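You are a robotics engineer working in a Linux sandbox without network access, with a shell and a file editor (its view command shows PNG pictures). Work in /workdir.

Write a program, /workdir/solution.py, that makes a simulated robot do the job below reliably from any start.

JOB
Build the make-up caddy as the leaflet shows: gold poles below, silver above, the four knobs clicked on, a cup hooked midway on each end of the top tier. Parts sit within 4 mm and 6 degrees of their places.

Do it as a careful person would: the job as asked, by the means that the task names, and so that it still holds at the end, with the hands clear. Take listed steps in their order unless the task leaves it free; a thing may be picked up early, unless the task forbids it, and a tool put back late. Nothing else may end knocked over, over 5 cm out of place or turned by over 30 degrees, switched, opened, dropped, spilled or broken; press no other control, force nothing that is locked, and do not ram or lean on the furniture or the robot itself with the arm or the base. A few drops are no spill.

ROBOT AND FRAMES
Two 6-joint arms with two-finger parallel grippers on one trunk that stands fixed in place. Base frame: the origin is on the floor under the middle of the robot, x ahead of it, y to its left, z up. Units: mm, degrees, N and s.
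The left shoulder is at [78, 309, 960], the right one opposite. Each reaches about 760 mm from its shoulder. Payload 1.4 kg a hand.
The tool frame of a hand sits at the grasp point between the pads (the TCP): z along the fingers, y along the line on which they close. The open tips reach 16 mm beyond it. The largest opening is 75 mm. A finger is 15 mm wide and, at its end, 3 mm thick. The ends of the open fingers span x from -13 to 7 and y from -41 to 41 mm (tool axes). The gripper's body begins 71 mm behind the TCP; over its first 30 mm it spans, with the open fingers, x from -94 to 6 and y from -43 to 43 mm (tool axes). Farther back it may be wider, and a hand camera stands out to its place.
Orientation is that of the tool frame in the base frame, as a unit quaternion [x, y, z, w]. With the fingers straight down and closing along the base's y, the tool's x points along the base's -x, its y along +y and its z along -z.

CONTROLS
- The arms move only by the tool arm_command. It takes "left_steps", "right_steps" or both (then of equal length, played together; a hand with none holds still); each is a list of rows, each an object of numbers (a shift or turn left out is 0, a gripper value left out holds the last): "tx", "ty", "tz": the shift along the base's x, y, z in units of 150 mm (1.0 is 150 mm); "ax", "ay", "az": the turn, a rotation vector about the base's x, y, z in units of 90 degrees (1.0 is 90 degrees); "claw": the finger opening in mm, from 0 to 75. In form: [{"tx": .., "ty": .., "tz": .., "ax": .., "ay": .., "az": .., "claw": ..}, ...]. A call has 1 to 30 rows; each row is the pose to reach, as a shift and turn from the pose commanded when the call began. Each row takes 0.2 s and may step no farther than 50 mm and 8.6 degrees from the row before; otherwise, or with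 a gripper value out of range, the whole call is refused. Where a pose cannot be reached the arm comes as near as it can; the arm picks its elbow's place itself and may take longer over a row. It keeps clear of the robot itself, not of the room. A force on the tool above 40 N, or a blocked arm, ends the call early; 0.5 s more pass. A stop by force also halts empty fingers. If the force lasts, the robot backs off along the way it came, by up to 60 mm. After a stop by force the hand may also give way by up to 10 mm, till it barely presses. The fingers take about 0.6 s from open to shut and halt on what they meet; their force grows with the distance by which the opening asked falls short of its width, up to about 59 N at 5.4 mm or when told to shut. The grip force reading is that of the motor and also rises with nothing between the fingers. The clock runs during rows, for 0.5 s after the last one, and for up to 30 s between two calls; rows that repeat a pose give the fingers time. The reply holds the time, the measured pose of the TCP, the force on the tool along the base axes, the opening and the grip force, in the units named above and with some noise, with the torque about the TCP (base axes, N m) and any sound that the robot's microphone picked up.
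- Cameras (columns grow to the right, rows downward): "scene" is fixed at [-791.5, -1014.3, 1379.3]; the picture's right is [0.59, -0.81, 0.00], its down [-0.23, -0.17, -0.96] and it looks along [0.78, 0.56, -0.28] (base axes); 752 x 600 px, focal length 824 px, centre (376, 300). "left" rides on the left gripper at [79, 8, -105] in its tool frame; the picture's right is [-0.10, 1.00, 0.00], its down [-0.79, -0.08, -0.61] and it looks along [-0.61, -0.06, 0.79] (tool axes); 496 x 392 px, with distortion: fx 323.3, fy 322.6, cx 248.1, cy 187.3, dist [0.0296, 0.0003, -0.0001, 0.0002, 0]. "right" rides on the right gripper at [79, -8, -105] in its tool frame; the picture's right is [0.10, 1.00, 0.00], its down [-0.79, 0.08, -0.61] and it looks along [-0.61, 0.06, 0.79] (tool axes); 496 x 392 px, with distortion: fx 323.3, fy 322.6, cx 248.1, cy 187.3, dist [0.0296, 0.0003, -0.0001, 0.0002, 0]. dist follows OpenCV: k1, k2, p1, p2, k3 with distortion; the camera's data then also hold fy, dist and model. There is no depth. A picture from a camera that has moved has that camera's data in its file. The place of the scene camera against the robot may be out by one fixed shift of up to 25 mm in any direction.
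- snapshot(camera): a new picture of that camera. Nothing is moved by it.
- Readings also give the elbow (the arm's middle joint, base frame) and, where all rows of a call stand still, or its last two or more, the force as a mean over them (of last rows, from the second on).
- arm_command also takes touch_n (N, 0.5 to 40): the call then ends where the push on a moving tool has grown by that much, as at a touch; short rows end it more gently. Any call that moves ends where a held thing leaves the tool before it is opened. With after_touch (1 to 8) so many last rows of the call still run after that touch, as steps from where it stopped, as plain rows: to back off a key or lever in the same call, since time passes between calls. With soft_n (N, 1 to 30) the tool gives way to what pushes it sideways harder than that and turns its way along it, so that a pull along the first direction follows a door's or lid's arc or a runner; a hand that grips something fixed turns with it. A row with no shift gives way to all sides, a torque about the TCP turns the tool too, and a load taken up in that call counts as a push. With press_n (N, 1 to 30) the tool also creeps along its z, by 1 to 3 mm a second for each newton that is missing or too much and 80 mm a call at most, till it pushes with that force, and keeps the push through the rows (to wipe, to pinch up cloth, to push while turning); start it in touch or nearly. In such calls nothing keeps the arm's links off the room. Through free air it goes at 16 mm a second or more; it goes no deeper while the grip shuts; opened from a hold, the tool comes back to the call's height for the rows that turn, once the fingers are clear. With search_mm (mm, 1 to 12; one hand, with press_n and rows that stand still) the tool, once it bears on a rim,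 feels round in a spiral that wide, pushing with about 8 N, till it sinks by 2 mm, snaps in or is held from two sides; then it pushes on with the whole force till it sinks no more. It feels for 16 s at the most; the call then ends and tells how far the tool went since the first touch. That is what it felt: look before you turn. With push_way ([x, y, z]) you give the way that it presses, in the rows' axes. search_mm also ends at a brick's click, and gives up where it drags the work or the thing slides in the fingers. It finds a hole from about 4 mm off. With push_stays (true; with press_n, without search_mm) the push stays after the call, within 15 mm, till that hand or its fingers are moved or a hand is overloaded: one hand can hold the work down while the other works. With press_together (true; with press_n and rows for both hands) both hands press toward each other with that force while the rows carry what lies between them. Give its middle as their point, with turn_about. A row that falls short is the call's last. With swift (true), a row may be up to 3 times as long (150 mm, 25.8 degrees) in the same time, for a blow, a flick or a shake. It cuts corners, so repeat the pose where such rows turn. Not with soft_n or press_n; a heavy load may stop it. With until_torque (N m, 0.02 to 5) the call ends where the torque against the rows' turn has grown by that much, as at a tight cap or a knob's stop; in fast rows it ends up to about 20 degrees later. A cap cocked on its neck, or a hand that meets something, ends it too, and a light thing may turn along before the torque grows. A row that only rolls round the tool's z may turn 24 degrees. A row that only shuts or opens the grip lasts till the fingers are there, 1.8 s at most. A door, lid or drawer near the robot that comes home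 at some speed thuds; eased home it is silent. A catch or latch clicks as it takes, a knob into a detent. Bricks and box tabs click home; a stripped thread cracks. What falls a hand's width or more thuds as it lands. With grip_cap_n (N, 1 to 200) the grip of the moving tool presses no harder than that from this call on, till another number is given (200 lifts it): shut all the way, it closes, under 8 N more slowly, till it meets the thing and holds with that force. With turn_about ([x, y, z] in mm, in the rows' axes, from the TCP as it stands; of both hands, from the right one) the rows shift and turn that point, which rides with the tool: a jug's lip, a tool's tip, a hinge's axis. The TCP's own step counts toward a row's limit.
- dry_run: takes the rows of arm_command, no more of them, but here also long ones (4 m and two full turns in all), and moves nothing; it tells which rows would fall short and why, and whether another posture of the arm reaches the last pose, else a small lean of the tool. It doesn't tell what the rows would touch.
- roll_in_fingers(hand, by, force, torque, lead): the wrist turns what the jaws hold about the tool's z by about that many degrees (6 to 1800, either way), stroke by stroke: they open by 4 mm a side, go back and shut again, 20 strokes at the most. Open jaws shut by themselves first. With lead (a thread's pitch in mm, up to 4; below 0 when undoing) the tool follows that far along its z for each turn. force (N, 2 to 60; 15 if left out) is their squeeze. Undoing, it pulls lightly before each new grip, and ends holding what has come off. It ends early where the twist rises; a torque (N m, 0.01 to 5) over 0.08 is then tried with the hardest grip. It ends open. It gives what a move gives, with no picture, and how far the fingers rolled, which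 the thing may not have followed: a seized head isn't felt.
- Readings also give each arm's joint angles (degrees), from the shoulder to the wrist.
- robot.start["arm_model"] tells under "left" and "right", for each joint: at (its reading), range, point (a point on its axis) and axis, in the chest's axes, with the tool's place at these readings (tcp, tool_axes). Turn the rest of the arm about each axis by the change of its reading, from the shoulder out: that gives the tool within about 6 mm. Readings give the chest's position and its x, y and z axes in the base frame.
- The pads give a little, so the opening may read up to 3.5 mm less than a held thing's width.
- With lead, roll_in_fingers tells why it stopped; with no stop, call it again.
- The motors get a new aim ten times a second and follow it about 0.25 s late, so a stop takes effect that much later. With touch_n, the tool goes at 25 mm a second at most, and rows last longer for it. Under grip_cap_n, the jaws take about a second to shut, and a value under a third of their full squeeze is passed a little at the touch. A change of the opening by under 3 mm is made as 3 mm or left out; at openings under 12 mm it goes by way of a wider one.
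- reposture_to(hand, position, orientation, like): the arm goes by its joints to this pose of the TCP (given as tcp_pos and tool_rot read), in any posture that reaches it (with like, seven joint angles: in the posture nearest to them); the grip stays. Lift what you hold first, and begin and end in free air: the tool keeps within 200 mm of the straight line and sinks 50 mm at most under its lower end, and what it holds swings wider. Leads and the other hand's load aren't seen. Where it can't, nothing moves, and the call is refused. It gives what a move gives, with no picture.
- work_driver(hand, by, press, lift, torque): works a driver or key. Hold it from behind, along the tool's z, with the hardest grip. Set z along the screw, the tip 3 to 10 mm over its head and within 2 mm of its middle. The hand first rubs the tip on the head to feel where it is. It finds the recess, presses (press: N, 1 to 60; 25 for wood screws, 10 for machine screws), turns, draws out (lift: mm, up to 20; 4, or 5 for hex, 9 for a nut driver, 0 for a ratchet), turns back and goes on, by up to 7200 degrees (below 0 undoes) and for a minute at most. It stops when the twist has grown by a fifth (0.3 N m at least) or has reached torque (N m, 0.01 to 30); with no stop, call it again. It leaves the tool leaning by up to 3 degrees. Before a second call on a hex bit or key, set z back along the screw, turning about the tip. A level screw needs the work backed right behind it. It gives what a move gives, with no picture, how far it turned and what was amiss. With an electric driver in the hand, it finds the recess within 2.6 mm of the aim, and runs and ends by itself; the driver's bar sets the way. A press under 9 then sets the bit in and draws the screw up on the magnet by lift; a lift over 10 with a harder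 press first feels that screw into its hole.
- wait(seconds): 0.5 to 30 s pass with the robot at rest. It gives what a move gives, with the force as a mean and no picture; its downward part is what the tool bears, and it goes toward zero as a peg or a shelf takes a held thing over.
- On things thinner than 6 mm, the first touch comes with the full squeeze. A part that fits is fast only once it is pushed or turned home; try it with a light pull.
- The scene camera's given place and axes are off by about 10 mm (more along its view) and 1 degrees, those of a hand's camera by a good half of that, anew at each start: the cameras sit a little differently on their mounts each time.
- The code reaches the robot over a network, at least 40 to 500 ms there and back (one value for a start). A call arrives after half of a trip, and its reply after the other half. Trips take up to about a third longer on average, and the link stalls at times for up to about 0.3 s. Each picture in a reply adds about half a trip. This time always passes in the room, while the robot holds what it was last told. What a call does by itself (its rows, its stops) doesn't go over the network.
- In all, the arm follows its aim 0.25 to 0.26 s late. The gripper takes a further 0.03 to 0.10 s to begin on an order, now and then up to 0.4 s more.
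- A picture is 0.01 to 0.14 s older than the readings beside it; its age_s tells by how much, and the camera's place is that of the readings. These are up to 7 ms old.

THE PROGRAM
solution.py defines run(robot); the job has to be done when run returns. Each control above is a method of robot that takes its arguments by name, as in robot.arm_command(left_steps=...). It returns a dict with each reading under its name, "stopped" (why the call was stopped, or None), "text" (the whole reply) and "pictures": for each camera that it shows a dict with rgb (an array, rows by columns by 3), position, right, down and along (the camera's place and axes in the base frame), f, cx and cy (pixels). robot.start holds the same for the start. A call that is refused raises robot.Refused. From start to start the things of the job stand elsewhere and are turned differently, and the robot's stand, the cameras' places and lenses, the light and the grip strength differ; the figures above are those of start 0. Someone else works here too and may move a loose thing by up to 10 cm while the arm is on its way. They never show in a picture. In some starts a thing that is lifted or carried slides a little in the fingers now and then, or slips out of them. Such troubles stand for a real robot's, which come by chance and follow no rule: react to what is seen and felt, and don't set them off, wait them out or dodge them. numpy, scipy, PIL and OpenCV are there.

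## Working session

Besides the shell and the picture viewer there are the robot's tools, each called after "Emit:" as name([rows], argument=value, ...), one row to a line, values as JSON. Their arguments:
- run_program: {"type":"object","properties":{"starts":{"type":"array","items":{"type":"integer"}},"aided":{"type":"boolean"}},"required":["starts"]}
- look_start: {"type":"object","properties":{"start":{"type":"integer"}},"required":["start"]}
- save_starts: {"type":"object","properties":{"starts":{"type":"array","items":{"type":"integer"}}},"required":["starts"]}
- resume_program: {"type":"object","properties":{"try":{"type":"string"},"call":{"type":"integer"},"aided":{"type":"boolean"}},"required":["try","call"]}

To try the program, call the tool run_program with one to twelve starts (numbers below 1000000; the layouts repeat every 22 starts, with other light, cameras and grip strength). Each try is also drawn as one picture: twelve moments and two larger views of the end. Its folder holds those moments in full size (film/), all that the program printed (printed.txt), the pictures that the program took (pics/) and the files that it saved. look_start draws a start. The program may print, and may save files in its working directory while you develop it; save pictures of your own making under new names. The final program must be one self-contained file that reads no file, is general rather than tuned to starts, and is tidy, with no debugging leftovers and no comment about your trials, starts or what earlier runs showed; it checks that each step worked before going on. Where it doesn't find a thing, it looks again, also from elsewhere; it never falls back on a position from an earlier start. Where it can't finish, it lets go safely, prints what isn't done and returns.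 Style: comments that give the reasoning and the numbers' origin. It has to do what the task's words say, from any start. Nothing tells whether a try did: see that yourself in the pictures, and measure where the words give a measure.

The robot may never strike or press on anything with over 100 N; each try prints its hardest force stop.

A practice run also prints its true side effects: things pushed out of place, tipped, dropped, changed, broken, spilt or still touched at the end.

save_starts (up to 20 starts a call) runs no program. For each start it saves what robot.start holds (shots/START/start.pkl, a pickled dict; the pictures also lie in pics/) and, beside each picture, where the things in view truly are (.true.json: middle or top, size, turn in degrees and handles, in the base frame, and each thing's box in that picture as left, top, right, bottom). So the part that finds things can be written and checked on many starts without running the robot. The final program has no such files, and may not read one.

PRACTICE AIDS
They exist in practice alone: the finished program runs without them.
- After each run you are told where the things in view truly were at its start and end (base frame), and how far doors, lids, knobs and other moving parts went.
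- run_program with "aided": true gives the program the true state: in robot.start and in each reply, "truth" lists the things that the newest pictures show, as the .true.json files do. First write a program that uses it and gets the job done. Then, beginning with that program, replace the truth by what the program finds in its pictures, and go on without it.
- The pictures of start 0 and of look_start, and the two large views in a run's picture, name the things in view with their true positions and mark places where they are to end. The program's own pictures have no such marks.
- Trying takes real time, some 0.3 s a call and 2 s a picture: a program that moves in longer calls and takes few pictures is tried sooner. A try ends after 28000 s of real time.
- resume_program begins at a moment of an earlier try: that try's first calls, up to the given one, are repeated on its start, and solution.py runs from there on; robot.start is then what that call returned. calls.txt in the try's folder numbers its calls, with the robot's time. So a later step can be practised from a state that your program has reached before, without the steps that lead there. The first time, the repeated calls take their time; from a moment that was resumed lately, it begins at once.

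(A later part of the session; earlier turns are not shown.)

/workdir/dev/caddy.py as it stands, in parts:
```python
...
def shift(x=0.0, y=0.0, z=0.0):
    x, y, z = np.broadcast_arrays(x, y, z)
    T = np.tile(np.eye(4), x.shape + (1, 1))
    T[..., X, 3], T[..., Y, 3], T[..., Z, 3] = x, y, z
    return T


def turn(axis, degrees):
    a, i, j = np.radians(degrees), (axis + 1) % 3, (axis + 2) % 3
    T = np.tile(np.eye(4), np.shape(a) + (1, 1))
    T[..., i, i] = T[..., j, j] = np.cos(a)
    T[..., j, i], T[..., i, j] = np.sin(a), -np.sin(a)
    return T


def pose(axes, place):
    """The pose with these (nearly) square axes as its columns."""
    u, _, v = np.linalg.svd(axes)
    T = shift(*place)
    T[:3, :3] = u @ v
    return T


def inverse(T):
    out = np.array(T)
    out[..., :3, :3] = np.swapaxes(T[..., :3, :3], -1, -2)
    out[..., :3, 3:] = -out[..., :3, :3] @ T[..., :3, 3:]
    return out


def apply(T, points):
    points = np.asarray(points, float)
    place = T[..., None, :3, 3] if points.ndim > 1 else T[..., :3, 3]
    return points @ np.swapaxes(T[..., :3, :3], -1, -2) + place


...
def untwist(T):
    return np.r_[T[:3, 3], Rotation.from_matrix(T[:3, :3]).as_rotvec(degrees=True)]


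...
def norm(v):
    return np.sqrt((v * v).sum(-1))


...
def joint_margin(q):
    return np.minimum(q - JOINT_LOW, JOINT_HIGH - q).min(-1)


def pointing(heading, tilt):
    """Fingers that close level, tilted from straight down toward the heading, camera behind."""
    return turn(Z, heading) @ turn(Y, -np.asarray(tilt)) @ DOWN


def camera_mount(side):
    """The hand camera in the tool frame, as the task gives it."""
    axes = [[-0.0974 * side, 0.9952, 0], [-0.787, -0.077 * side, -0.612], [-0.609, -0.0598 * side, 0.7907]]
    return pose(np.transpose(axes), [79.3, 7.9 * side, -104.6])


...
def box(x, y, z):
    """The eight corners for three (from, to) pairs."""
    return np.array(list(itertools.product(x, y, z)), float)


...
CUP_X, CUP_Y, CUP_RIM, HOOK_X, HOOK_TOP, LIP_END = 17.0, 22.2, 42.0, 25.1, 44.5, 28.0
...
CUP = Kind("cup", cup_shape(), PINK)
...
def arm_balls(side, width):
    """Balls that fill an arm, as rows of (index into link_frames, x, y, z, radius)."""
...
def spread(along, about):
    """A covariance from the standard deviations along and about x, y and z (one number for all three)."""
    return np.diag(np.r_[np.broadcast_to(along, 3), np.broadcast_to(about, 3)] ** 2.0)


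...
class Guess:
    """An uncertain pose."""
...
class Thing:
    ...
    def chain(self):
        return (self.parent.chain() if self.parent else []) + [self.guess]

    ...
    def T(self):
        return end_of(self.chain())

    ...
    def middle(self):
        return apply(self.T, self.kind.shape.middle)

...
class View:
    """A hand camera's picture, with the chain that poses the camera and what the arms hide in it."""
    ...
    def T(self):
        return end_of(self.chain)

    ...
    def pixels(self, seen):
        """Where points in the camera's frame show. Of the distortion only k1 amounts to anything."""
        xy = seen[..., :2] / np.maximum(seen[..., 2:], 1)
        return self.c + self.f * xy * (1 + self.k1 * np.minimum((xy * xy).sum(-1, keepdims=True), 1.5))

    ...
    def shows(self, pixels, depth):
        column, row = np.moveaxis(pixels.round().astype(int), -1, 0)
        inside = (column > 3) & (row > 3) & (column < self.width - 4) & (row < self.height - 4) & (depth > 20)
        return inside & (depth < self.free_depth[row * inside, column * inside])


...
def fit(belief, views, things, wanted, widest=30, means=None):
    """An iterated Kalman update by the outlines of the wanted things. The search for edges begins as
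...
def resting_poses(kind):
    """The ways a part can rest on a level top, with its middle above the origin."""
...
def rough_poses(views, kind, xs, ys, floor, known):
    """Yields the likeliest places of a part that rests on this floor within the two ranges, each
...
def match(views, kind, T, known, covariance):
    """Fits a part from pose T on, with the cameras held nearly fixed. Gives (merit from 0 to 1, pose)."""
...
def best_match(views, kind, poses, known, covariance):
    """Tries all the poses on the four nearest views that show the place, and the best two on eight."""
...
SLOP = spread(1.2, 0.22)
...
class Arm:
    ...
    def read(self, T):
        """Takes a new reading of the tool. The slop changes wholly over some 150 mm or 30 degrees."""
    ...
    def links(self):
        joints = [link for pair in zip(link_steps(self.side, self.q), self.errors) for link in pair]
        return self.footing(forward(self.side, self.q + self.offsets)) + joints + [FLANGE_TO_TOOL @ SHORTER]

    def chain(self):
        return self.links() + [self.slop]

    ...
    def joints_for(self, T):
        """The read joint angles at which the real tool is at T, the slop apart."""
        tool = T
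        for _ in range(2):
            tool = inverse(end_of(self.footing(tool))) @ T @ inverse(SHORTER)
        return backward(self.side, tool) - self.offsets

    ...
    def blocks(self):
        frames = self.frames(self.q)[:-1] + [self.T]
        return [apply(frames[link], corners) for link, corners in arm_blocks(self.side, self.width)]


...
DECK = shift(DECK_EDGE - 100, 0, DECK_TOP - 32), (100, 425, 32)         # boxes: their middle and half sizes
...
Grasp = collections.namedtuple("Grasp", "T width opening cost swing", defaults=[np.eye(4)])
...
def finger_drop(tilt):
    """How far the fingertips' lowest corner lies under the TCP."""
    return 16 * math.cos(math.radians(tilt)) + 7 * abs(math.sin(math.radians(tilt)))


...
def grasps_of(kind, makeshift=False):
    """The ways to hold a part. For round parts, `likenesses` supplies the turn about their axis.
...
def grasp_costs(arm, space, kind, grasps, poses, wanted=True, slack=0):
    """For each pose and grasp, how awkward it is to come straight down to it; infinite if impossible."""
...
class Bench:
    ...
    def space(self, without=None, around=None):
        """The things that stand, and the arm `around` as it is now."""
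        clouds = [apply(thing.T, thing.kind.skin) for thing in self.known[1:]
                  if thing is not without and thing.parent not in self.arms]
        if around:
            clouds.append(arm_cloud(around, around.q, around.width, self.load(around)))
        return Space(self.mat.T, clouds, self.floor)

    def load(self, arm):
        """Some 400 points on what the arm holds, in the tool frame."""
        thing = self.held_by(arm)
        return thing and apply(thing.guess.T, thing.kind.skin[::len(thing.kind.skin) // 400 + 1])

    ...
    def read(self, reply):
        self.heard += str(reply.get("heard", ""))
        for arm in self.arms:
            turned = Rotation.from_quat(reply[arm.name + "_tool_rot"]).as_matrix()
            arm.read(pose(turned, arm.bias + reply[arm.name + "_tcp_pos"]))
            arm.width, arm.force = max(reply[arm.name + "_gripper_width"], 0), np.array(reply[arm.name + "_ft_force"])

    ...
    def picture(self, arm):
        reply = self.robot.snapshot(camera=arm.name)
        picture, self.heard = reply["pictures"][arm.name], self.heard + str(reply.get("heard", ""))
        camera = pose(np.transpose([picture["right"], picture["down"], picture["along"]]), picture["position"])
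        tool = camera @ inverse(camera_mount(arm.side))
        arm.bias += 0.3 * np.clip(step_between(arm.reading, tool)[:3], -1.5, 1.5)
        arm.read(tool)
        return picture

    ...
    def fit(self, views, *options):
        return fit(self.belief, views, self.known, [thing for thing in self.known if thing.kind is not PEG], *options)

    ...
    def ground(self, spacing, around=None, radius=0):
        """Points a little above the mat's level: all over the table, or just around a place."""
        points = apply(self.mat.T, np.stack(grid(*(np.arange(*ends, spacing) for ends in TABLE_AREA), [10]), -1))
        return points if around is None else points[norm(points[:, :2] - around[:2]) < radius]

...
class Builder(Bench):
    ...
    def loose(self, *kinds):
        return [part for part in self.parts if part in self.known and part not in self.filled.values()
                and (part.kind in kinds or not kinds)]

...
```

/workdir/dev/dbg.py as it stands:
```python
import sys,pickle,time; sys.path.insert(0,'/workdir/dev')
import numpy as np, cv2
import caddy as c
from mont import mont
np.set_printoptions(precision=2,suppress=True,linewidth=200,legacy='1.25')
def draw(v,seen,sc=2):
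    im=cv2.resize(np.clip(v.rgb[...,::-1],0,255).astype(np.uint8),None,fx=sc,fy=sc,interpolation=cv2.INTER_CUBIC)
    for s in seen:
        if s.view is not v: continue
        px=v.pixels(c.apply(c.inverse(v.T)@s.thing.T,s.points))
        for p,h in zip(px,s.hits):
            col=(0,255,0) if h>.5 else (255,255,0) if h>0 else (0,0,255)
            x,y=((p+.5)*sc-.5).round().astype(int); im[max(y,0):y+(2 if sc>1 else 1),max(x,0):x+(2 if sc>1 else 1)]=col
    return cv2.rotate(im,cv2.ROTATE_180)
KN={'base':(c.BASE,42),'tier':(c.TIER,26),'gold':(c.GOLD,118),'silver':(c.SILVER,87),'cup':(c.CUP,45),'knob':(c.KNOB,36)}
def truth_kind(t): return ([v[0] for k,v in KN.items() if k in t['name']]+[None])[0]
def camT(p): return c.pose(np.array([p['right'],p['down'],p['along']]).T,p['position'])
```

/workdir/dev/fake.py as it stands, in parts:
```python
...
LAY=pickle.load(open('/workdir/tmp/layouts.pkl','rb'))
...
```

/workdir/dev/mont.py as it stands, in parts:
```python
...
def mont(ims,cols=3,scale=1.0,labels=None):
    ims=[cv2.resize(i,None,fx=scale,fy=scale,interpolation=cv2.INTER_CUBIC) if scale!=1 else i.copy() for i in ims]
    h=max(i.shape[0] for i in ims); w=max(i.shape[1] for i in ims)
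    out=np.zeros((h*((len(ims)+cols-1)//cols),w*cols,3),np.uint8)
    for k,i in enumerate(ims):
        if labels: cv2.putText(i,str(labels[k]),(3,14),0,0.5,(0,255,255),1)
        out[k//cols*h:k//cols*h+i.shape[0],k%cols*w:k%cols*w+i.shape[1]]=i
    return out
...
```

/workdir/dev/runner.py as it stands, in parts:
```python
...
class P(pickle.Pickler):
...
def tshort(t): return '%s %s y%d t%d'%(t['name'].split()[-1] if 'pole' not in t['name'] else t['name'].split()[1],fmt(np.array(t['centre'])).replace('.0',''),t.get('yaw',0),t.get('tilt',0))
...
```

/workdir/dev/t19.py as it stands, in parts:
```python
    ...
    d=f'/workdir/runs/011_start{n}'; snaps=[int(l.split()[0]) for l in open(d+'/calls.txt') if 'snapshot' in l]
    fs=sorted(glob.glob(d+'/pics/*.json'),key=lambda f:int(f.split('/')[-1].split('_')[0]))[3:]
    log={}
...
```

View /workdir/tmp/m.png

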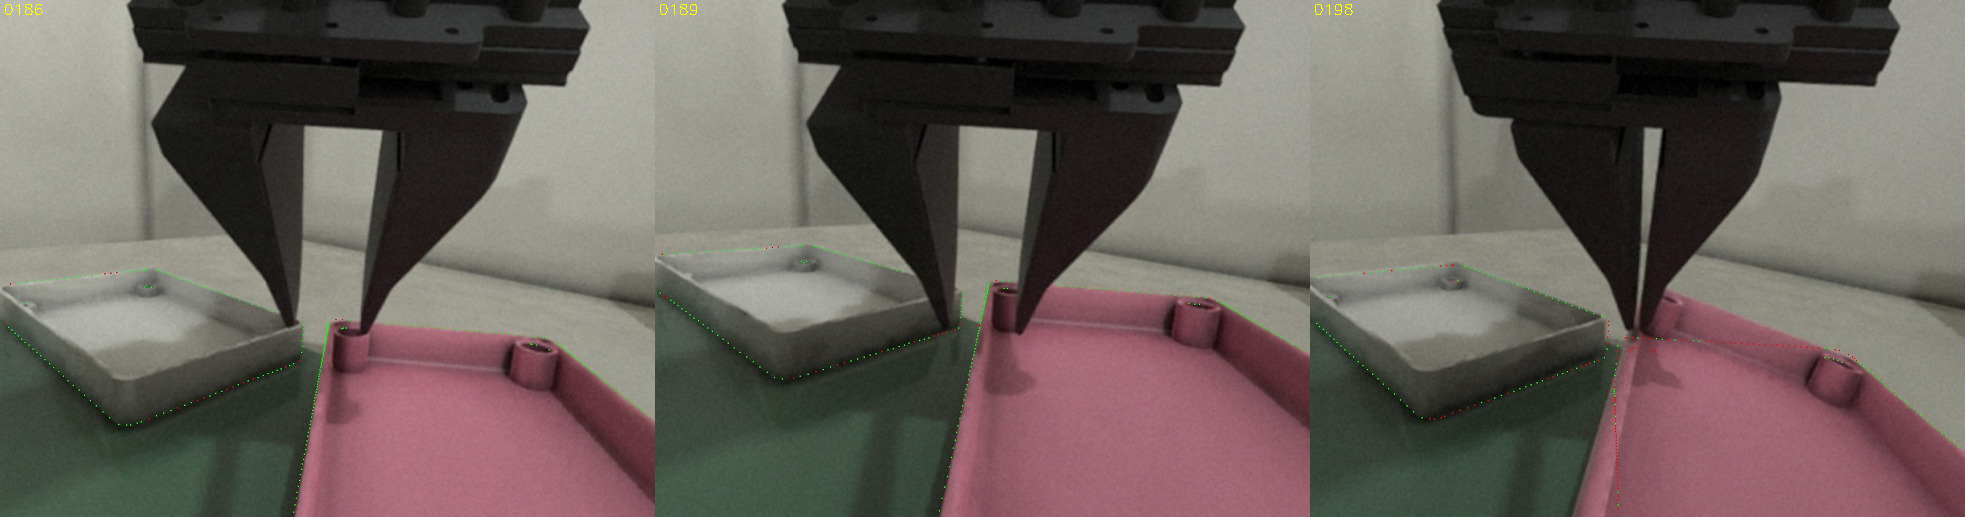

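```bash
cd /workdir; cat dev/t42.py; cat dev/fake.py | head -80; ls shots | tr '\n' ' '; head -1 runs/016_start26/truth.log; grep -h "^[0-9]* [0-9]* mat " runs/*_start16/log.txt runs/*_start38/log.txt runs/016_start26/log.txt runs/016_start23/log.txt
```

```text
from fake import *
caddy.note=lambda *a:None
b,F=builder('16'); k=max(b.loose(KNOB),key=lambda t:t.middle[0]); sp=b.space(without=k); print(k.middle,apply(k.T,[0,0,BALL_HEIGHT]),b.mat.T[:3,3])
for a in b.arms:
    g=grasps_of(KNOB,True); out=[]
    for dx in range(-10,30,2):
        a.stand.T=shift(dx)@STAND; cs,_=best_of(a,sp,KNOB,g,k.T); out.append((dx,round(float(cs.min()),1)))
    print(a.name,out)
for n,L in enumerate(LAY if isinstance(LAY,list) else LAY.values()):
    r=[(round(min(norm(np.array(t['centre'])-[80,s*300,960]) for s in (1,-1))),t['name'].split()[-1],t['centre'][:2]) for t in L if 'board' not in t['name'] and truth_kind(t)]
    print(n,sorted(r)[-2:])
"""kinematic stand-in for planning tests: no pictures, things stay as believed"""
from runner import *
from caddy import *
import caddy
class Fake:
    Refused=ValueError
    def __init__(s):
        s.T={h:shift(270,440*d,985)@DOWN for h,d in SIDES.items()}; s.w={h:75 for h in SIDES}; s.t=0; s.n=0; s.start=s.reply(); s.gw=0
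    def reply(s):
        r=dict(stopped=None,text='',time_s=s.t)
        for h,T in s.T.items(): r.update({h+'_tcp_pos':T[:3,3],h+'_tool_rot':Rotation.from_matrix(T[:3,:3]).as_quat(),h+'_gripper_width':s.w[h],h+'_ft_force':[0,0,0]})
        return r
    def dry_run(s,**k): return dict(text='')
    def arm_command(s,left_steps=None,right_steps=None,**k):
        for h,rows in (('left',left_steps),('right',right_steps)):
            if rows:
                assert len(rows)<=30
                T0=P0=s.T[h]
                for r in rows:
                    T=stepped(T0,np.array([r[a] for a in('tx','ty','tz','ax','ay','az')])*[150,150,150,90,90,90]); d=step_between(P0,T); P0=T
                    assert norm(d[:3])<=50 and norm(d[3:])<=8.6,d
                    s.w[h]=r.get('claw',s.w[h]) or s.gw
                s.T[h]=T; s.t+=.9+.2*len(rows); s.n+=1
        return s.reply()
LAY=pickle.load(open('/workdir/tmp/layouts.pkl','rb'))
def truth_pose(t):
    k=truth_kind(t); x,y,z=t['centre']
    floor=754 if z-{BASE:21,TIER:13,CUP:22,KNOB:10}.get(k,0)>749 else 745
    if k is KNOB: return k,shift(x,y,floor)@turn(Z,t['yaw']-90)@resting_poses(k)[0]
    if k is CUP: return k,shift(x,y,floor)@turn(Z,t['yaw']+90)@resting_poses(k)[-1 if t['tilt']>60 else 0]
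    return k,shift(x,y,754)@turn(Z,t['yaw'])
def builder(n,mod=None):
    F=Fake(); b=Builder(F); L=LAY[int(n)%100]; b.floor=745; rng=np.random.default_rng(int(n))
    g=np.array([t['centre'][:2] for t in L if 'gold' in t['name']]); s=np.array([t['centre'][:2] for t in L if 'silver' in t['name']])
    m=[t for t in L if 'board' in t['name']]
    if m: yaw=(m[0]['yaw']+180)%180-90; b.mat.guess.T=shift(*m[0]['centre'][:2],754)@turn(Z,yaw)@shift(-5)
    else: d=g.mean(0)-s.mean(0); b.mat.guess.T=shift(*(g.mean(0)+s.mean(0))/2,754)@turn(Z,np.degrees(np.arctan2(-d[0],d[1])))@shift(115)
    for t in L:
        if truth_kind(t) in(BASE,TIER,CUP,KNOB) and (int(n)<100 or truth_kind(t) in (BASE,TIER)):
            k,T=truth_pose(t); p=next(p for p in b.missing() if p.kind is k); p.put(b.mat,T,0,0); b.known.append(p)
    for p in b.missing():
        for _ in range(3000):
            T=b.mat.T@shift(rng.uniform(-165,165),rng.uniform(-370,370))@turn(Z,rng.uniform(0,360))@resting_poses(p.kind)[0]; pts=apply(T,p.kind.skin[::10])
            if b.space().distance(pts,0.).min()>14 and all(cv2.pointPolygonTest(cv2.convexHull(apply(o.T,o.kind.shape.points)[:,:2].astype(np.float32)),tuple(T[:2,3]),False)<0 for o in b.known[1:]): break
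        p.put(b.mat,T,0,0); b.known.append(p)
    for a in b.arms: a.mount.T=inverse(SHORTER)@a.mount.T; a.lens=View(dict(rgb=np.zeros((392,496,3),np.float32),f=323.3,fy=322.6,cx=248.1,cy=187.3,dist=[.03]),np.float32(1),[a.mount],[x for l,x in arm_blocks(a.side,75) if l==6])
    b.look=b.view=b.look_at_joint=lambda *a,**k:None; b.settle=lambda v,t:{x:1 for x in t}; b.survey=b.inspect=lambda:None
    def search(a): b.suspect=None
    b.search=search
    def push(arm,place,tool,height): b.servo(arm,tool(0),0); b.heard='snap'; return True
    b.push_home=push
    def pick(m,p=b.pick): F.gw=m.grasp.width; p(m)
    b.pick=pick
    return b,F
if __name__=='__main__':
  v='-v' in sys.argv
  for n in [a for a in sys.argv[1:] if a!='-v']:
    b,F=builder(n); print('#',n,b.mat.T[:2,3].round(),end=' '); t0=time.process_time(); rec=[]
    def note(*w):
        rec.append(w)
        if v and w[0].strip() in('site','prepare','direct','detour','==','watch'): print(*map(fmt,w),end='\n' if w[0] in('site','  watch') else ' ')
    caddy.note=note
    b.build(); b.finish()
    print('site',b.site[:2,3].round(),'filled',len(b.filled),'fail',dict(b.failures),'detours',sum(w[0]==' detour' for w in rec),'worst direct',fmt(sorted([min(w[1]) for w in rec if w[0]==' direct' and min(w[1])<99])[-3:]),'watch',fmt(sorted(w[1] for w in rec if w[0]=='  watch')[:3]),'time %.0f cpu %.0f'%(F.t,time.process_time()-t0),flush=True)
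0 1 10 11 12 13 14 15 16 17 18 19 2 3 4 5 6 7 8 9 77 survey | base [590 -57 775] y-88 t0 | tier [577 236 767] y-2 t0 | tier [641 -321 767] y-88 t0 | gold [417 281 813] y-88 t0 | silver [444 -409 797] y-88 t0 | gold [419 229 813] y-88 t0 | silver [442 -357 797] y-88 t0 | gold [421 177 813] y-88 t0 | silver [440 -305 797] y-88 t0 | gold [423 125 813] y-88 t0 | silver [438 -253 797] y-88 t0 | cup [699 53 776] y-55 t0 | cup [399 -360 776] y-179 t0 | knob [479 79 764] y123 t83 | knob [478 -200 764] y6 t83 | knob [568 -199 764] y-180 t83
43 62 mat [447.1 -118.5 753.2 0.0 0.1 -3.8] (0.70 1555) ([-1.7 -0.1 -0.8 -0.8 0.3 -0.2] [-1.6 0.2 -0.5 3.8 -0.0 1.5])
62 63 mat [447.5 -118.8 753.2 0.0 0.1 -3.9] (0.68 1655) ([-1.7 -0.5 -0.2 -1.2 0.4 -0.2] [-1.9 0.3 -0.1 3.6 0.1 1.8])
60 62 mat [449.1 -120.2 753.2 -0.0 0.1 -4.0] (0.69 1643) ([-1.9 -0.1 -0.7 -1.1 0.4 -0.1] [-1.9 0.1 -0.1 3.4 -0.0 1.5])
62 62 mat [539.1 -59.9 754.6 -0.0 0.0 2.4] (0.72 1495) ([0.1 0.5 0.2 3.3 0.2 0.8] [-0.1 0.2 0.2 1.2 0.0 1.3])
60 52 mat [456.8 -82.4 754.3 0.0 0.0 -2.2] (0.74 1494) ([-0.2 0.4 -0.1 -1.7 0.0 -1.2] [0.3 0.1 0.2 0.1 -1.6 0.5])grep: runs/*_start38/log.txt: No such file or directory
```

```bash
cd /workdir/dev; python3 t42.py; python3 - <<'E'
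from fake import *
for n in (16,1,4,3):
    print(n,[tshort(t) for t in LAY[n] if 'pole' not in t['name']])
E
```

```text
[714.     8.   754.74] [707.54  11.73 755.56] [ 453.92 -105.81  754.  ]
left [(-10, inf), (-8, inf), (-6, inf), (-4, inf), (-2, inf), (0, inf), (2, inf), (4, inf), (6, inf), (8, inf), (10, inf), (12, inf), (14, inf), (16, 2.6), (18, 2.0), (20, 1.6), (22, 1.3), (24, 1.2), (26, 1.0), (28, 0.9)]
right [(-10, inf), (-8, inf), (-6, inf), (-4, inf), (-2, inf), (0, inf), (2, inf), (4, inf), (6, inf), (8, inf), (10, inf), (12, inf), (14, inf), (16, inf), (18, inf), (20, inf), (22, inf), (24, 2.9), (26, 2.2), (28, 1.8)]
0 [(653, 'tier', [695.0, 195.0]), (669, 'knob', [661.0, 32.0])]
1 [(543, 'base', [507.0, 22.0]), (583, 'knob', [607.0, -159.0])]
2 [(526, 'cup', [529.0, -96.0]), (539, 'tier', [547.0, 111.0])]
3 [(638, 'base', [620.0, -15.0]), (703, 'tier', [752.0, 228.0])]
4 [(549, 'tier', [569.0, 142.0]), (727, 'knob', [714.0, 8.0])]
5 [(511, 'tier', [509.0, -499.0]), (553, 'tier', [567.0, 123.0])]
6 [(447, 'tier', [482.0, 324.0]), (501, 'base', [499.0, 97.0])]
7 [(606, 'cup', [632.0, 132.0]), (615, 'tier', [662.0, 255.0])]
8 [(591, 'knob', [620.0, -171.0]), (701, 'knob', [685.0, -12.0])]
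9 [(515, 'tier', [551.0, -379.0]), (586, 'tier', [603.0, 118.0])]
10 [(648, 'tier', [699.0, -309.0]), (714, 'tier', [759.0, 192.0])]
11 [(589, 'tier', [636.0, -297.0]), (626, 'tier', [675.0, 277.0])]
12 [(582, 'base', [554.0, -17.0]), (644, 'cup', [674.0, 136.0])]
13 [(582, 'tier', [624.0, 229.0]), (674, 'knob', [677.0, -65.0])]
14 [(584, 'knob', [560.0, 32.0]), (632, 'tier', [653.0, 117.0])]
15 [(594, 'tier', [641.0, -321.0]), (691, 'cup', [699.0, 53.0])]
16 [(603, 'tier', [649.0, 247.0]), (656, 'base', [635.0, 3.0])]
17 [(636, 'base', [656.0, -104.0]), (680, 'knob', [662.0, 7.0])]
18 [(528, 'base', [547.0, -136.0]), (549, 'tier', [580.0, 179.0])]
19 [(570, 'tier', [600.0, 170.0]), (596, 'base', [598.0, -71.0])]
16 ['base [462 -132 775] y77 t0', 'tier [569 142 767] y-83 t0', 'tier [552 -405 767] y-81 t0', 'cup [426 196 776] y-72 t0', 'cup [422 -363 776] y-169 t0', 'knob [714 8 755] y-120 t83', 'knob [263 132 755] y47 t83', 'knob [425 -300 764] y91 t83']
1 ['base [498 -82 775] y-92 t0', 'tier [587 155 767] y92 t0', 'tier [529 -348 767] y-92 t0', 'cup [417 64 776] y140 t0', 'cup [415 -330 776] y18 t0', 'knob [685 -12 755] y51 t83', 'knob [456 230 764] y154 t83', 'knob [620 -171 758] y7 t110']
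4 ['base [590 -57 775] y-88 t0', 'tier [577 236 767] y-2 t0', 'tier [641 -321 767] y-88 t0', 'cup [699 53 776] y-55 t0', 'cup [399 -360 776] y-179 t0', 'knob [442 325 759] y87 t114', 'knob [479 79 764] y123 t83', 'knob [478 -200 764] y6 t83']
3 ['base [505 47 775] y104 t0', 'tier [662 255 766] y-167 t4', 'tier [620 -190 767] y-81 t0', 'cup [632 132 776] y61 t0', 'cup [458 -168 776] y116 t0', 'knob [409 448 754] y108 t82', 'knob [452 307 764] y-32 t83', 'knob [382 -20 764] y-148 t83']
```

```bash
cd /workdir/dev; cat > t51.py <<'E'
from runner import *
from caddy import *
np.set_printoptions(precision=1,suppress=True,linewidth=150)
b=load('/workdir/runs/016_start26/ck/survey_77.pkl')
cup=max(b.loose(CUP),key=lambda t:t.middle[0]); sp=b.space(without=cup); print(cup.middle,untwist(cup.T),[untwist(a.stand.T) for a in b.arms])
def show(name,G):
    for a in b.arms:
        tools=cup.T@np.array([g.swing@g.T for g in G]); q=a.joints_for(tools); m=joint_margin(q)
        cs=grasp_costs(a,sp,CUP,[g._replace(T=g.swing@g.T) for g in G],cup.T[None])[0]
        for k in np.argsort(cs)[:3]:
            if np.isfinite(cs[k]): print(name,a.name,'cost %.1f'%cs[k],'q',q[k],'tilt %.0f'%np.degrees(np.arccos(-tools[k,2,2])),G[k].cost)
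show('regular',grasps_of(CUP)); show('makeshift',grasps_of(CUP,True))
G=[]
for way,tilt,askew,deep in itertools.product((0,180),(40,45,50,55,60,64),(0,-12,12,-24,24,-36,36),(10,13)):
    z=CUP_RIM-deep+finger_drop(tilt)
    for wall in (shift(1.4-CUP_X,0,0)@turn(Z,90),shift(0,CUP_Y-1.4,0),shift(0,1.4-CUP_Y,0)):
        for back in (4,8,12):
            G.append(Grasp(wall@turn(Z,way)@turn(Z,askew)@shift(-back,0,z)@pointing(0,tilt),2,24,(way,tilt,askew,deep,back,wall[:2,3])))
own=cKDTree(CUP.skin)
def fits(grasp):
    balls=arm_balls(0,grasp.opening); balls=balls[balls[:,0]==6]
    return (own.query(apply(grasp.swing@grasp.T,balls[:,1:4]))[0]-balls[:,4]-8*(balls[:,4]>14)).min()>2
G=[g for g in G if fits(g)]; print(len(G)); show('wall',G)
E
python3 t51.py
```

```text
[692.7  52.8 777.9] [689.9  51.1 755.5   1.4  -1.9  35.4] [array([ 6. , -0.4, -4. ,  0.1, -1.1,  0. ]), array([-2.2,  0.3, -2.9,  0. , -0.9,  0. ])]
makeshift left cost 0.8 q [-17.5  72.6  44.6   8.6 -22.3 -20.3] tilt 54 4.0
472
wall left cost 0.1 q [-22.1  64.4  61.8  -5.   -6.2  -7.1] tilt 55 (180, 55, 24, 10, 4, array([-15.6,   0. ]))
wall left cost 0.1 q [-19.8  66.3  57.2  -0.2 -17.7 -15.7] tilt 55 (180, 55, 12, 10, 4, array([-15.6,   0. ]))
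wall left cost 0.1 q [-24.5  65.9  55.3   4.5   5.3   1.7] tilt 51 (180, 50, 36, 10, 8, array([-15.6,   0. ]))
```

```bash
cd /workdir/dev; cat > t52.py <<'E'
"""rebuilds survey views of a run; caches them"""
from runner import *
from caddy import *
import caddy,glob,json
np.set_printoptions(precision=2,suppress=True,linewidth=170)
caddy.note=lambda *a:None
def survey_views(d):
    ck=sorted(glob.glob(d+'/ck/survey_*.pkl'))[0]; b=load(ck); views=[]; recs=[]
    fs=sorted(glob.glob(d+'/pics/*.json')); first=[f for f in fs if 'scene' in f and not f.endswith('000_scene.json')][0]
    fs=[f for f in fs if f<first and 'scene' not in f and '000_' not in f][4:]
    for f in fs:
        j=json.load(open(f)); j=j.get('camera',j); j['rgb']=cv2.imread(f[:-4]+'png')[...,::-1].copy(); arm=b.arms['right' in f]
        cam=pose(np.transpose([j['right'],j['down'],j['along']]),j['position']); arm.read(cam@inverse(camera_mount(arm.side))); arm.width=75
        slop=Guess(b.belief,np.eye(4),SLOP); blocks=arm.blocks()+[apply(DECK[0],box(*np.outer(DECK[1],(-1,1))))]
        v=View(j,arm.balance,arm.links()+[slop,arm.mount],blocks); v.args=j,arm.balance,v.chain,blocks; views.append(v)
    b.fit(views,12); 
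    for v in views: v.chain[:]=[v.T]
    truth=[x.split() for x in open(d+'/truth.log').readline().replace('[','').replace(']','').split('|') if 'cup' in x]
    truth=[(np.array(t[1:4],float),int(t[4][1:]),int(t[5][1:])) for t in truth]
    b.seen=[]; return b,views,truth
if __name__=='__main__':
    for d in sorted(glob.glob('/workdir/runs/01[56]_start*')):
        try: b,views,truth=survey_views(d)
        except Exception as e: print(d,repr(e)); continue
        P(open('/workdir/tmp/sv_%s.pkl'%d.split('/')[-1],'wb')).dump((b,views,truth))
        print(d[-11:],len(views),truth,[(c.middle.round(),round(c.T[2,2],2),round(np.degrees(np.arctan2(c.T[1,0],c.T[0,0])))) for c in b.loose(CUP)])
E
cat ../runs/016_start25/pics/017_left.json 2>/dev/null | head -c 600; python3 t52.py; cat dbg.py
```

```text
/workdir/runs/015_start1 AttributeError("'Arm' object has no attribute 'stand'")
/workdir/runs/015_start13 AttributeError("'Arm' object has no attribute 'stand'")
/workdir/runs/015_start14 AttributeError("'Arm' object has no attribute 'stand'")
/workdir/runs/015_start16 AttributeError("'Arm' object has no attribute 'stand'")
/workdir/runs/015_start18 AttributeError("'Arm' object has no attribute 'stand'")
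/workdir/runs/015_start3 AttributeError("'Arm' object has no attribute 'stand'")
/workdir/runs/015_start4 AttributeError("'Arm' object has no attribute 'stand'")
/workdir/runs/015_start7 AttributeError("'Arm' object has no attribute 'stand'")
016_start15 16 [(array([456., 145., 776.]), -161, 0), (array([ 483., -356.,  776.]), 0, 0)] [(array([454., 150., 777.]), 1.0, -69), (array([ 485., -351.,  778.]), 1.0, 92)]
016_start23 22 [(array([417.,  64., 776.]), 140, 0), (array([ 415., -330.,  776.]), 18, 0)] [(array([ 418., -333.,  777.]), 1.0, 107), (array([422.,  62., 777.]), 1.0, -130)]
016_start25 19 [(array([632., 132., 776.]), 61, 0), (array([ 458., -168.,  776.]), 116, 0)] [(array([634., 135., 778.]), 1.0, 151), (array([ 462., -167.,  777.]), 0.04, -156)]
016_start26 19 [(array([699.,  53., 776.]), -55, 0), (array([ 399., -360.,  776.]), -179, 0)] [(array([692.,  53., 778.]), 1.0, 35), (array([ 393., -361.,  777.]), 1.0, -90)]
016_start29 16 [(array([339., 131., 776.]), 36, 0), (array([ 342., -440.,  776.]), 155, 0)] [(array([ 327., -443.,  779.]), 1.0, -115), (array([325., 128., 778.]), 1.0, 126)]
016_start32 19 [(array([311., 136., 773.]), 169, 16), (array([ 406., -375.,  776.]), -14, 0)] [(array([308., 135., 773.]), 0.96, -101), (array([ 402., -377.,  778.]), 1.0, 76)]
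016_start34 19 [(array([674., 136., 773.]), 88, 18), (array([ 444., -236.,  776.]), -89, 0)] [(array([668., 136., 775.]), 0.95, 178), (array([ 439., -237.,  779.]), 1.0, 0)]
/016_start5 16 [(array([511., 263., 776.]), -169, 0), (array([ 458., -354.,  776.]), 101, 0)] [(array([ 461., -355.,  777.]), 1.0, -170), (array([514., 262., 778.]), 1.0, -79)]
import sys,pickle,time; sys.path.insert(0,'/workdir/dev')
import numpy as np, cv2
import caddy as c
from mont import mont
np.set_printoptions(precision=2,suppress=True,linewidth=200,legacy='1.25')
def draw(v,seen,sc=2):
    im=cv2.resize(np.clip(v.rgb[...,::-1],0,255).astype(np.uint8),None,fx=sc,fy=sc,interpolation=cv2.INTER_CUBIC)
    for s in seen:
        if s.view is not v: continue
        px=v.pixels(c.apply(c.inverse(v.T)@s.thing.T,s.points))
        for p,h in zip(px,s.hits):
            col=(0,255,0) if h>.5 else (255,255,0) if h>0 else (0,0,255)
            x,y=((p+.5)*sc-.5).round().astype(int); im[max(y,0):y+(2 if sc>1 else 1),max(x,0):x+(2 if sc>1 else 1)]=col
    return cv2.rotate(im,cv2.ROTATE_180)
KN={'base':(c.BASE,42),'tier':(c.TIER,26),'gold':(c.GOLD,118),'silver':(c.SILVER,87),'cup':(c.CUP,45),'knob':(c.KNOB,36)}
def truth_kind(t): return ([v[0] for k,v in KN.items() if k in t['name']]+[None])[0]
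def camT(p): return c.pose(np.array([p['right'],p['down'],p['along']]).T,p['position'])
```

```bash
cd /workdir/dev; python3 - <<'E'
s=open('t52.py').read()
s=s.replace("views=[]; recs=[]","""views=[]
    old=not hasattr(b.arms[0],'stand'); caddy.SAG,caddy.SHORTER=(0,np.eye(4)) if old else (0.001,shift(z=-4.8))
    if old:
        for a in b.arms: a.stand=Guess(b.belief,np.eye(4),spread(0,0))""")
open('t52.py','w').write(s)
E
python3 t52.py | cut -c1-260 | head -8
cat > t53.py <<'E'
from t52 import *
def upright(c,truth):
    t=min(truth,key=lambda t:norm(t[0]-c.middle))
    if c.T[2,2]>.9: return c.T
    return shift(*c.middle[:2],754)@turn(Z,t[1]+90)@resting_poses(CUP)[0]
if __name__=='__main__':
    b,views,truth=load('/workdir/tmp/sv_016_start25.pkl'); c=b.loose(CUP)[1]; known=[k for k in b.known if k is not c]
    loose=spread(4,(5,5,20)); T=upright(c,truth)
    vs=sorted(views,key=lambda v:norm(v.T[:3,3]-c.middle)+1000*(not v.shows(v.pixels(apply(inverse(v.T),c.middle)),100)))[:8]
    print(best_match(views,CUP,[T],known,loose),best_match(views,CUP,[c.T],known,loose))
    area=b.ground(20); low,high=area.min(0),area.max(0)
    for poses in itertools.islice(rough_poses(views[:16],CUP,(low[X],high[X]),(low[Y],high[Y]),752,[k for k in known if k.kind is not KNOB]),2):
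        for p in poses: 
            m,R=match(vs[:4],CUP,p,known,loose); print(apply(p,CUP.shape.middle),p[:3,2],p[:3,0],'%.2f'%m,apply(R,CUP.shape.middle),R[:3,2],R[:3,0])
    ims=[]
    for v in vs:
        p=v.pixels(apply(inverse(v.T),c.middle)).astype(int); im=cv2.copyMakeBorder(np.clip(v.rgb[...,::-1]*1.3,0,255).astype(np.uint8),60,60,60,60,0)
        ims.append(cv2.rotate(im[p[1]:p[1]+120,p[0]:p[0]+120],cv2.ROTATE_180))
    cv2.imwrite('/workdir/tmp/m.png',mont(ims,4,3))
E
python3 t53.py
```

```text
/015_start1 22 [(array([417.,  64., 776.]), 140, 0), (array([ 415., -330.,  776.]), 18, 0)] [(array([ 416., -337.,  777.]), 1.0, 107), (array([423.,  58., 776.]), 1.0, -130)]
015_start13 19 [(array([526.,  79., 776.]), -22, 0), (array([ 532., -353.,  776.]), -171, 0)] [(array([ 554., -344.,  777.]), 1.0, -79), (array([541.,  88., 777.]), 1.0, 69)]
015_start14 16 [(array([338.,  -1., 776.]), 159, 0), (array([ 423., -334.,  776.]), -95, 0)] [(array([ 441., -333.,  779.]), 1.0, -4), (array([354.,  -1., 777.]), 1.0, -110)]
015_start16 28 [(array([426., 196., 776.]), -72, 0), (array([ 422., -363.,  776.]), -169, 0)] [(array([ 407., -379.,  776.]), 1.0, -82), (array([432., 180., 776.]), -0.02, -133)]
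015_start18 22 [(array([357., 265., 776.]), 90, 0), (array([ 359., -201.,  776.]), 0, 0)] [(array([ 369., -198.,  776.]), 1.0, 90), (array([363., 268., 775.]), 1.0, -180)]
/015_start3 16 [(array([632., 132., 776.]), 61, 0), (array([ 458., -168.,  776.]), 116, 0)] [(array([634., 142., 775.]), 1.0, 152), (array([ 466., -161.,  777.]), 1.0, -153)]
/015_start4 22 [(array([699.,  53., 776.]), -55, 0), (array([ 399., -360.,  776.]), -179, 0)] [(array([ 395., -361.,  774.]), 1.0, -88), (array([690.,  55., 775.]), 1.0, 35)]
/015_start7 16 [(array([339., 131., 776.]), 36, 0), (array([ 342., -440.,  776.]), 155, 0)] [(array([ 338., -437.,  779.]), 1.0, -113), (array([321., 134., 778.]), 1.0, 128)]
(0.763383802219656, array([[  -0.9 ,    0.44,   -0.  ,  465.59],
       [  -0.44,   -0.9 ,   -0.01, -163.75],
       [  -0.  ,   -0.  ,    1.  ,  755.32],
       [   0.  ,    0.  ,    0.  ,    1.  ]])) (0.5284188258199879, array([[  -0.91,    0.04,    0.41,  456.66],
       [  -0.41,   -0.03,   -0.91, -144.8 ],
       [  -0.02,   -1.  ,    0.04,  776.53],
       [   0.  ,    0.  ,    0.  ,    1.  ]]))
[ 467.06 -166.64  774.25] [0. 0. 1.] [-0.94  0.34  0.  ] 0.26 [ 462.23 -166.19  778.36] [ 0.1  -0.04  0.99] [-0.99  0.09  0.11]
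[ 467.06 -166.64  774.25] [0. 0. 1.] [-0.34 -0.94  0.  ] 0.26 [ 465.62 -167.94  774.32] [ 0.05 -0.05  1.  ] [-0.27 -0.96 -0.04]
[ 467.06 -166.64  774.25] [0. 0. 1.] [ 0.94 -0.34  0.  ] 0.36 [ 464.75 -164.69  777.1 ] [-0.06 -0.07  1.  ] [0.99 0.12 0.07]
[ 467.06 -166.64  774.25] [0. 0. 1.] [0.34 0.94 0.  ] 0.26 [ 463.19 -167.09  777.38] [0.08 0.04 1.  ] [ 0.18  0.98 -0.05]
[ 467.06 -166.64  773.05] [-0.34 -0.94  0.  ] [0. 0. 1.] 0.22 [ 465.47 -165.81  776.74] [-0.29 -0.95 -0.08] [ 0.03 -0.09  1.  ]
[ 467.06 -166.64  773.05] [ 0.94 -0.34  0.  ] [-0.  0.  1.] 0.24 [ 464.51 -166.52  775.  ] [ 0.99 -0.17 -0.01] [ 0.01 -0.01  1.  ]
[ 467.06 -166.64  773.05] [0.34 0.94 0.  ] [-0. -0.  1.] 0.26 [ 463.95 -167.32  778.66] [ 0.22  0.98 -0.01] [-0.03  0.01  1.  ]
[ 467.06 -166.64  773.05] [-0.94  0.34  0.  ] [ 0. -0.  1.] 0.27 [ 465.23 -168.87  778.05] [-0.93  0.37  0.05] [0.06 0.03 1.  ]
[ 467.06 -166.64  774.2 ] [0.5  0.87 0.  ] [-0.87  0.5   0.  ] 0.43 [ 462.07 -167.39  776.  ] [0.87 0.49 0.  ] [-0.49  0.87  0.01]
[ 467.06 -166.64  774.2 ] [-0.87  0.5   0.  ] [-0.5  -0.87  0.  ] 0.48 [ 460.93 -164.99  776.05] [-0.46  0.89 -0.04] [-0.89 -0.46 -0.01]
[ 467.06 -166.64  774.2 ] [-0.5  -0.87  0.  ] [ 0.87 -0.5   0.  ] 0.25 [ 465.06 -164.85  775.97] [-0.44 -0.9   0.06] [ 0.9  -0.44 -0.05]
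[ 467.06 -166.64  774.2 ] [ 0.87 -0.5   0.  ] [0.5  0.87 0.  ] 0.35 [ 462.8  -166.57  777.16] [ 0.4  -0.92  0.05] [0.92 0.4  0.02]
[ 467.06 -166.64  774.2 ] [-0.87  0.5   0.  ] [0.5  0.87 0.  ] 0.36 [ 465.51 -165.68  777.09] [-0.65  0.76  0.01] [0.76 0.65 0.01]
[ 467.06 -166.64  774.2 ] [-0.5  -0.87  0.  ] [-0.87  0.5   0.  ] 0.22 [ 463.88 -163.66  778.84] [-0.73 -0.68  0.06] [-0.68  0.73 -0.06]
[ 467.06 -166.64  774.2 ] [ 0.87 -0.5   0.  ] [-0.5  -0.87  0.  ] 0.46 [ 462.17 -166.98  777.28] [ 0.42 -0.91  0.04] [-0.9  -0.42 -0.05]
[ 467.06 -166.64  774.2 ] [0.5  0.87 0.  ] [ 0.87 -0.5   0.  ] 0.28 [ 465.25 -165.98  778.94] [ 0.79  0.61 -0.02] [ 0.61 -0.79  0.07]
[ 467.06 -166.64  770.62] [0.17 0.95 0.28] [ 0.05  0.27 -0.96] 0.27 [ 462.45 -163.71  774.12] [-0.06  0.96  0.29] [ 0.07  0.29 -0.95]
[ 467.06 -166.64  770.62] [-0.95  0.17  0.28] [-0.27  0.05 -0.96] 0.23 [ 462.85 -166.88  776.93] [-0.95  0.19  0.23] [-0.23  0.05 -0.97]
[ 467.06 -166.64  770.62] [-0.17 -0.95  0.28] [-0.05 -0.27 -0.96] 0.28 [ 463.73 -163.2   775.22] [ 0.17 -0.97  0.19] [ 0.02 -0.18 -0.98]
[ 467.06 -166.64  770.62] [ 0.95 -0.17  0.28] [ 0.27 -0.05 -0.96] 0.26 [ 462.54 -165.47  776.22] [0.97 0.12 0.21] [ 0.2   0.06 -0.98]
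[ 819.06 -346.64  774.25] [0. 0. 1.] [0.64 0.77 0.  ] 0.09 [ 821.24 -342.35  772.89] [-0.   -0.06  1.  ] [0.72 0.69 0.04]
[ 819.06 -346.64  774.25] [0. 0. 1.] [-0.77  0.64  0.  ] 0.09 [ 826.11 -345.47  774.09] [-0.02 -0.02  1.  ] [-0.69  0.72  0.  ]
[ 819.06 -346.64  774.25] [0. 0. 1.] [-0.64 -0.77  0.  ] 0.08 [ 821.35 -345.08  775.25] [0.06 0.04 1.  ] [-0.68 -0.73  0.07]
[ 819.06 -346.64  774.25] [0. 0. 1.] [ 0.77 -0.64  0.  ] 0.07 [ 820.3  -342.56  771.3 ] [-0.01 -0.02  1.  ] [ 0.63 -0.78 -0.01]
[ 819.06 -346.64  773.05] [ 0.77 -0.64  0.  ] [-0.  0.  1.] 0.09 [ 824.19 -342.2   772.78] [ 0.68 -0.74 -0.04] [-0.   -0.06  1.  ]
[ 819.06 -346.64  773.05] [0.64 0.77 0.  ] [-0. -0.  1.] 0.10 [ 819.8  -341.48  773.16] [0.66 0.75 0.04] [-0.03 -0.03  1.  ]
[ 819.06 -346.64  773.05] [-0.77  0.64  0.  ] [ 0. -0.  1.] 0.09 [ 820.56 -339.74  776.55] [-0.68  0.73  0.09] [ 0.01 -0.11  0.99]
[ 819.06 -346.64  773.05] [-0.64 -0.77  0.  ] [0. 0. 1.] 0.11 [ 823.38 -345.26  778.25] [-0.72 -0.69 -0.06] [-0.07 -0.02  1.  ]
[ 819.06 -346.64  774.2 ] [0.64 0.77 0.  ] [-0.77  0.64  0.  ] 0.11 [ 825.44 -347.57  778.44] [ 0.56  0.83 -0.03] [-0.83  0.56  0.02]
[ 819.06 -346.64  774.2 ] [-0.77  0.64  0.  ] [-0.64 -0.77  0.  ] 0.07 [ 820.94 -346.17  773.99] [-0.49  0.87  0.  ] [-0.87 -0.49  0.02]
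[ 819.06 -346.64  774.2 ] [-0.64 -0.77  0.  ] [ 0.77 -0.64  0.  ] 0.08 [ 821.53 -342.39  773.99] [-0.66 -0.75 -0.05] [ 0.75 -0.66  0.04]
[ 819.06 -346.64  774.2 ] [ 0.77 -0.64  0.  ] [0.64 0.77 0.  ] 0.05 [ 823.12 -343.95  775.12] [ 0.71 -0.71  0.01] [0.71 0.71 0.  ]
[ 819.06 -346.64  774.2 ] [-0.64  0.77  0.  ] [0.77 0.64 0.  ] 0.10 [ 825.09 -345.87  778.47] [-0.54  0.84  0.02] [0.84 0.54 0.06]
[ 819.06 -346.64  774.2 ] [-0.77 -0.64  0.  ] [-0.64  0.77  0.  ] 0.10 [ 824.63 -343.95  773.33] [-0.78 -0.63 -0.01] [-0.63  0.78 -0.  ]
[ 819.06 -346.64  774.2 ] [ 0.64 -0.77  0.  ] [-0.77 -0.64  0.  ] 0.10 [ 822.38 -343.06  772.37] [ 0.71 -0.7  -0.03] [-0.7  -0.71  0.02]
[ 819.06 -346.64  774.2 ] [0.77 0.64 0.  ] [ 0.64 -0.77  0.  ] 0.10 [ 820.96 -341.99  774.25] [0.73 0.68 0.03] [ 0.68 -0.73  0.  ]
[ 819.06 -346.64  770.62] [0.48 0.83 0.28] [ 0.14  0.24 -0.96] 0.08 [ 821.65 -338.16  771.67] [0.69 0.68 0.24] [ 0.18  0.17 -0.97]
[ 819.06 -346.64  770.62] [-0.83  0.48  0.28] [-0.24  0.14 -0.96] 0.06 [ 820.36 -342.4   774.08] [-0.73  0.6   0.31] [-0.23  0.22 -0.95]
[ 819.06 -346.64  770.62] [-0.48 -0.83  0.28] [-0.14 -0.24 -0.96] 0.12 [ 827.98 -347.59  776.89] [-0.65 -0.73  0.22] [-0.19 -0.12 -0.97]
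[ 819.06 -346.64  770.62] [ 0.83 -0.48  0.28] [ 0.24 -0.14 -0.96] 0.07 [ 818.75 -340.93  769.53] [ 0.71 -0.64  0.3 ] [ 0.26 -0.16 -0.95]
```

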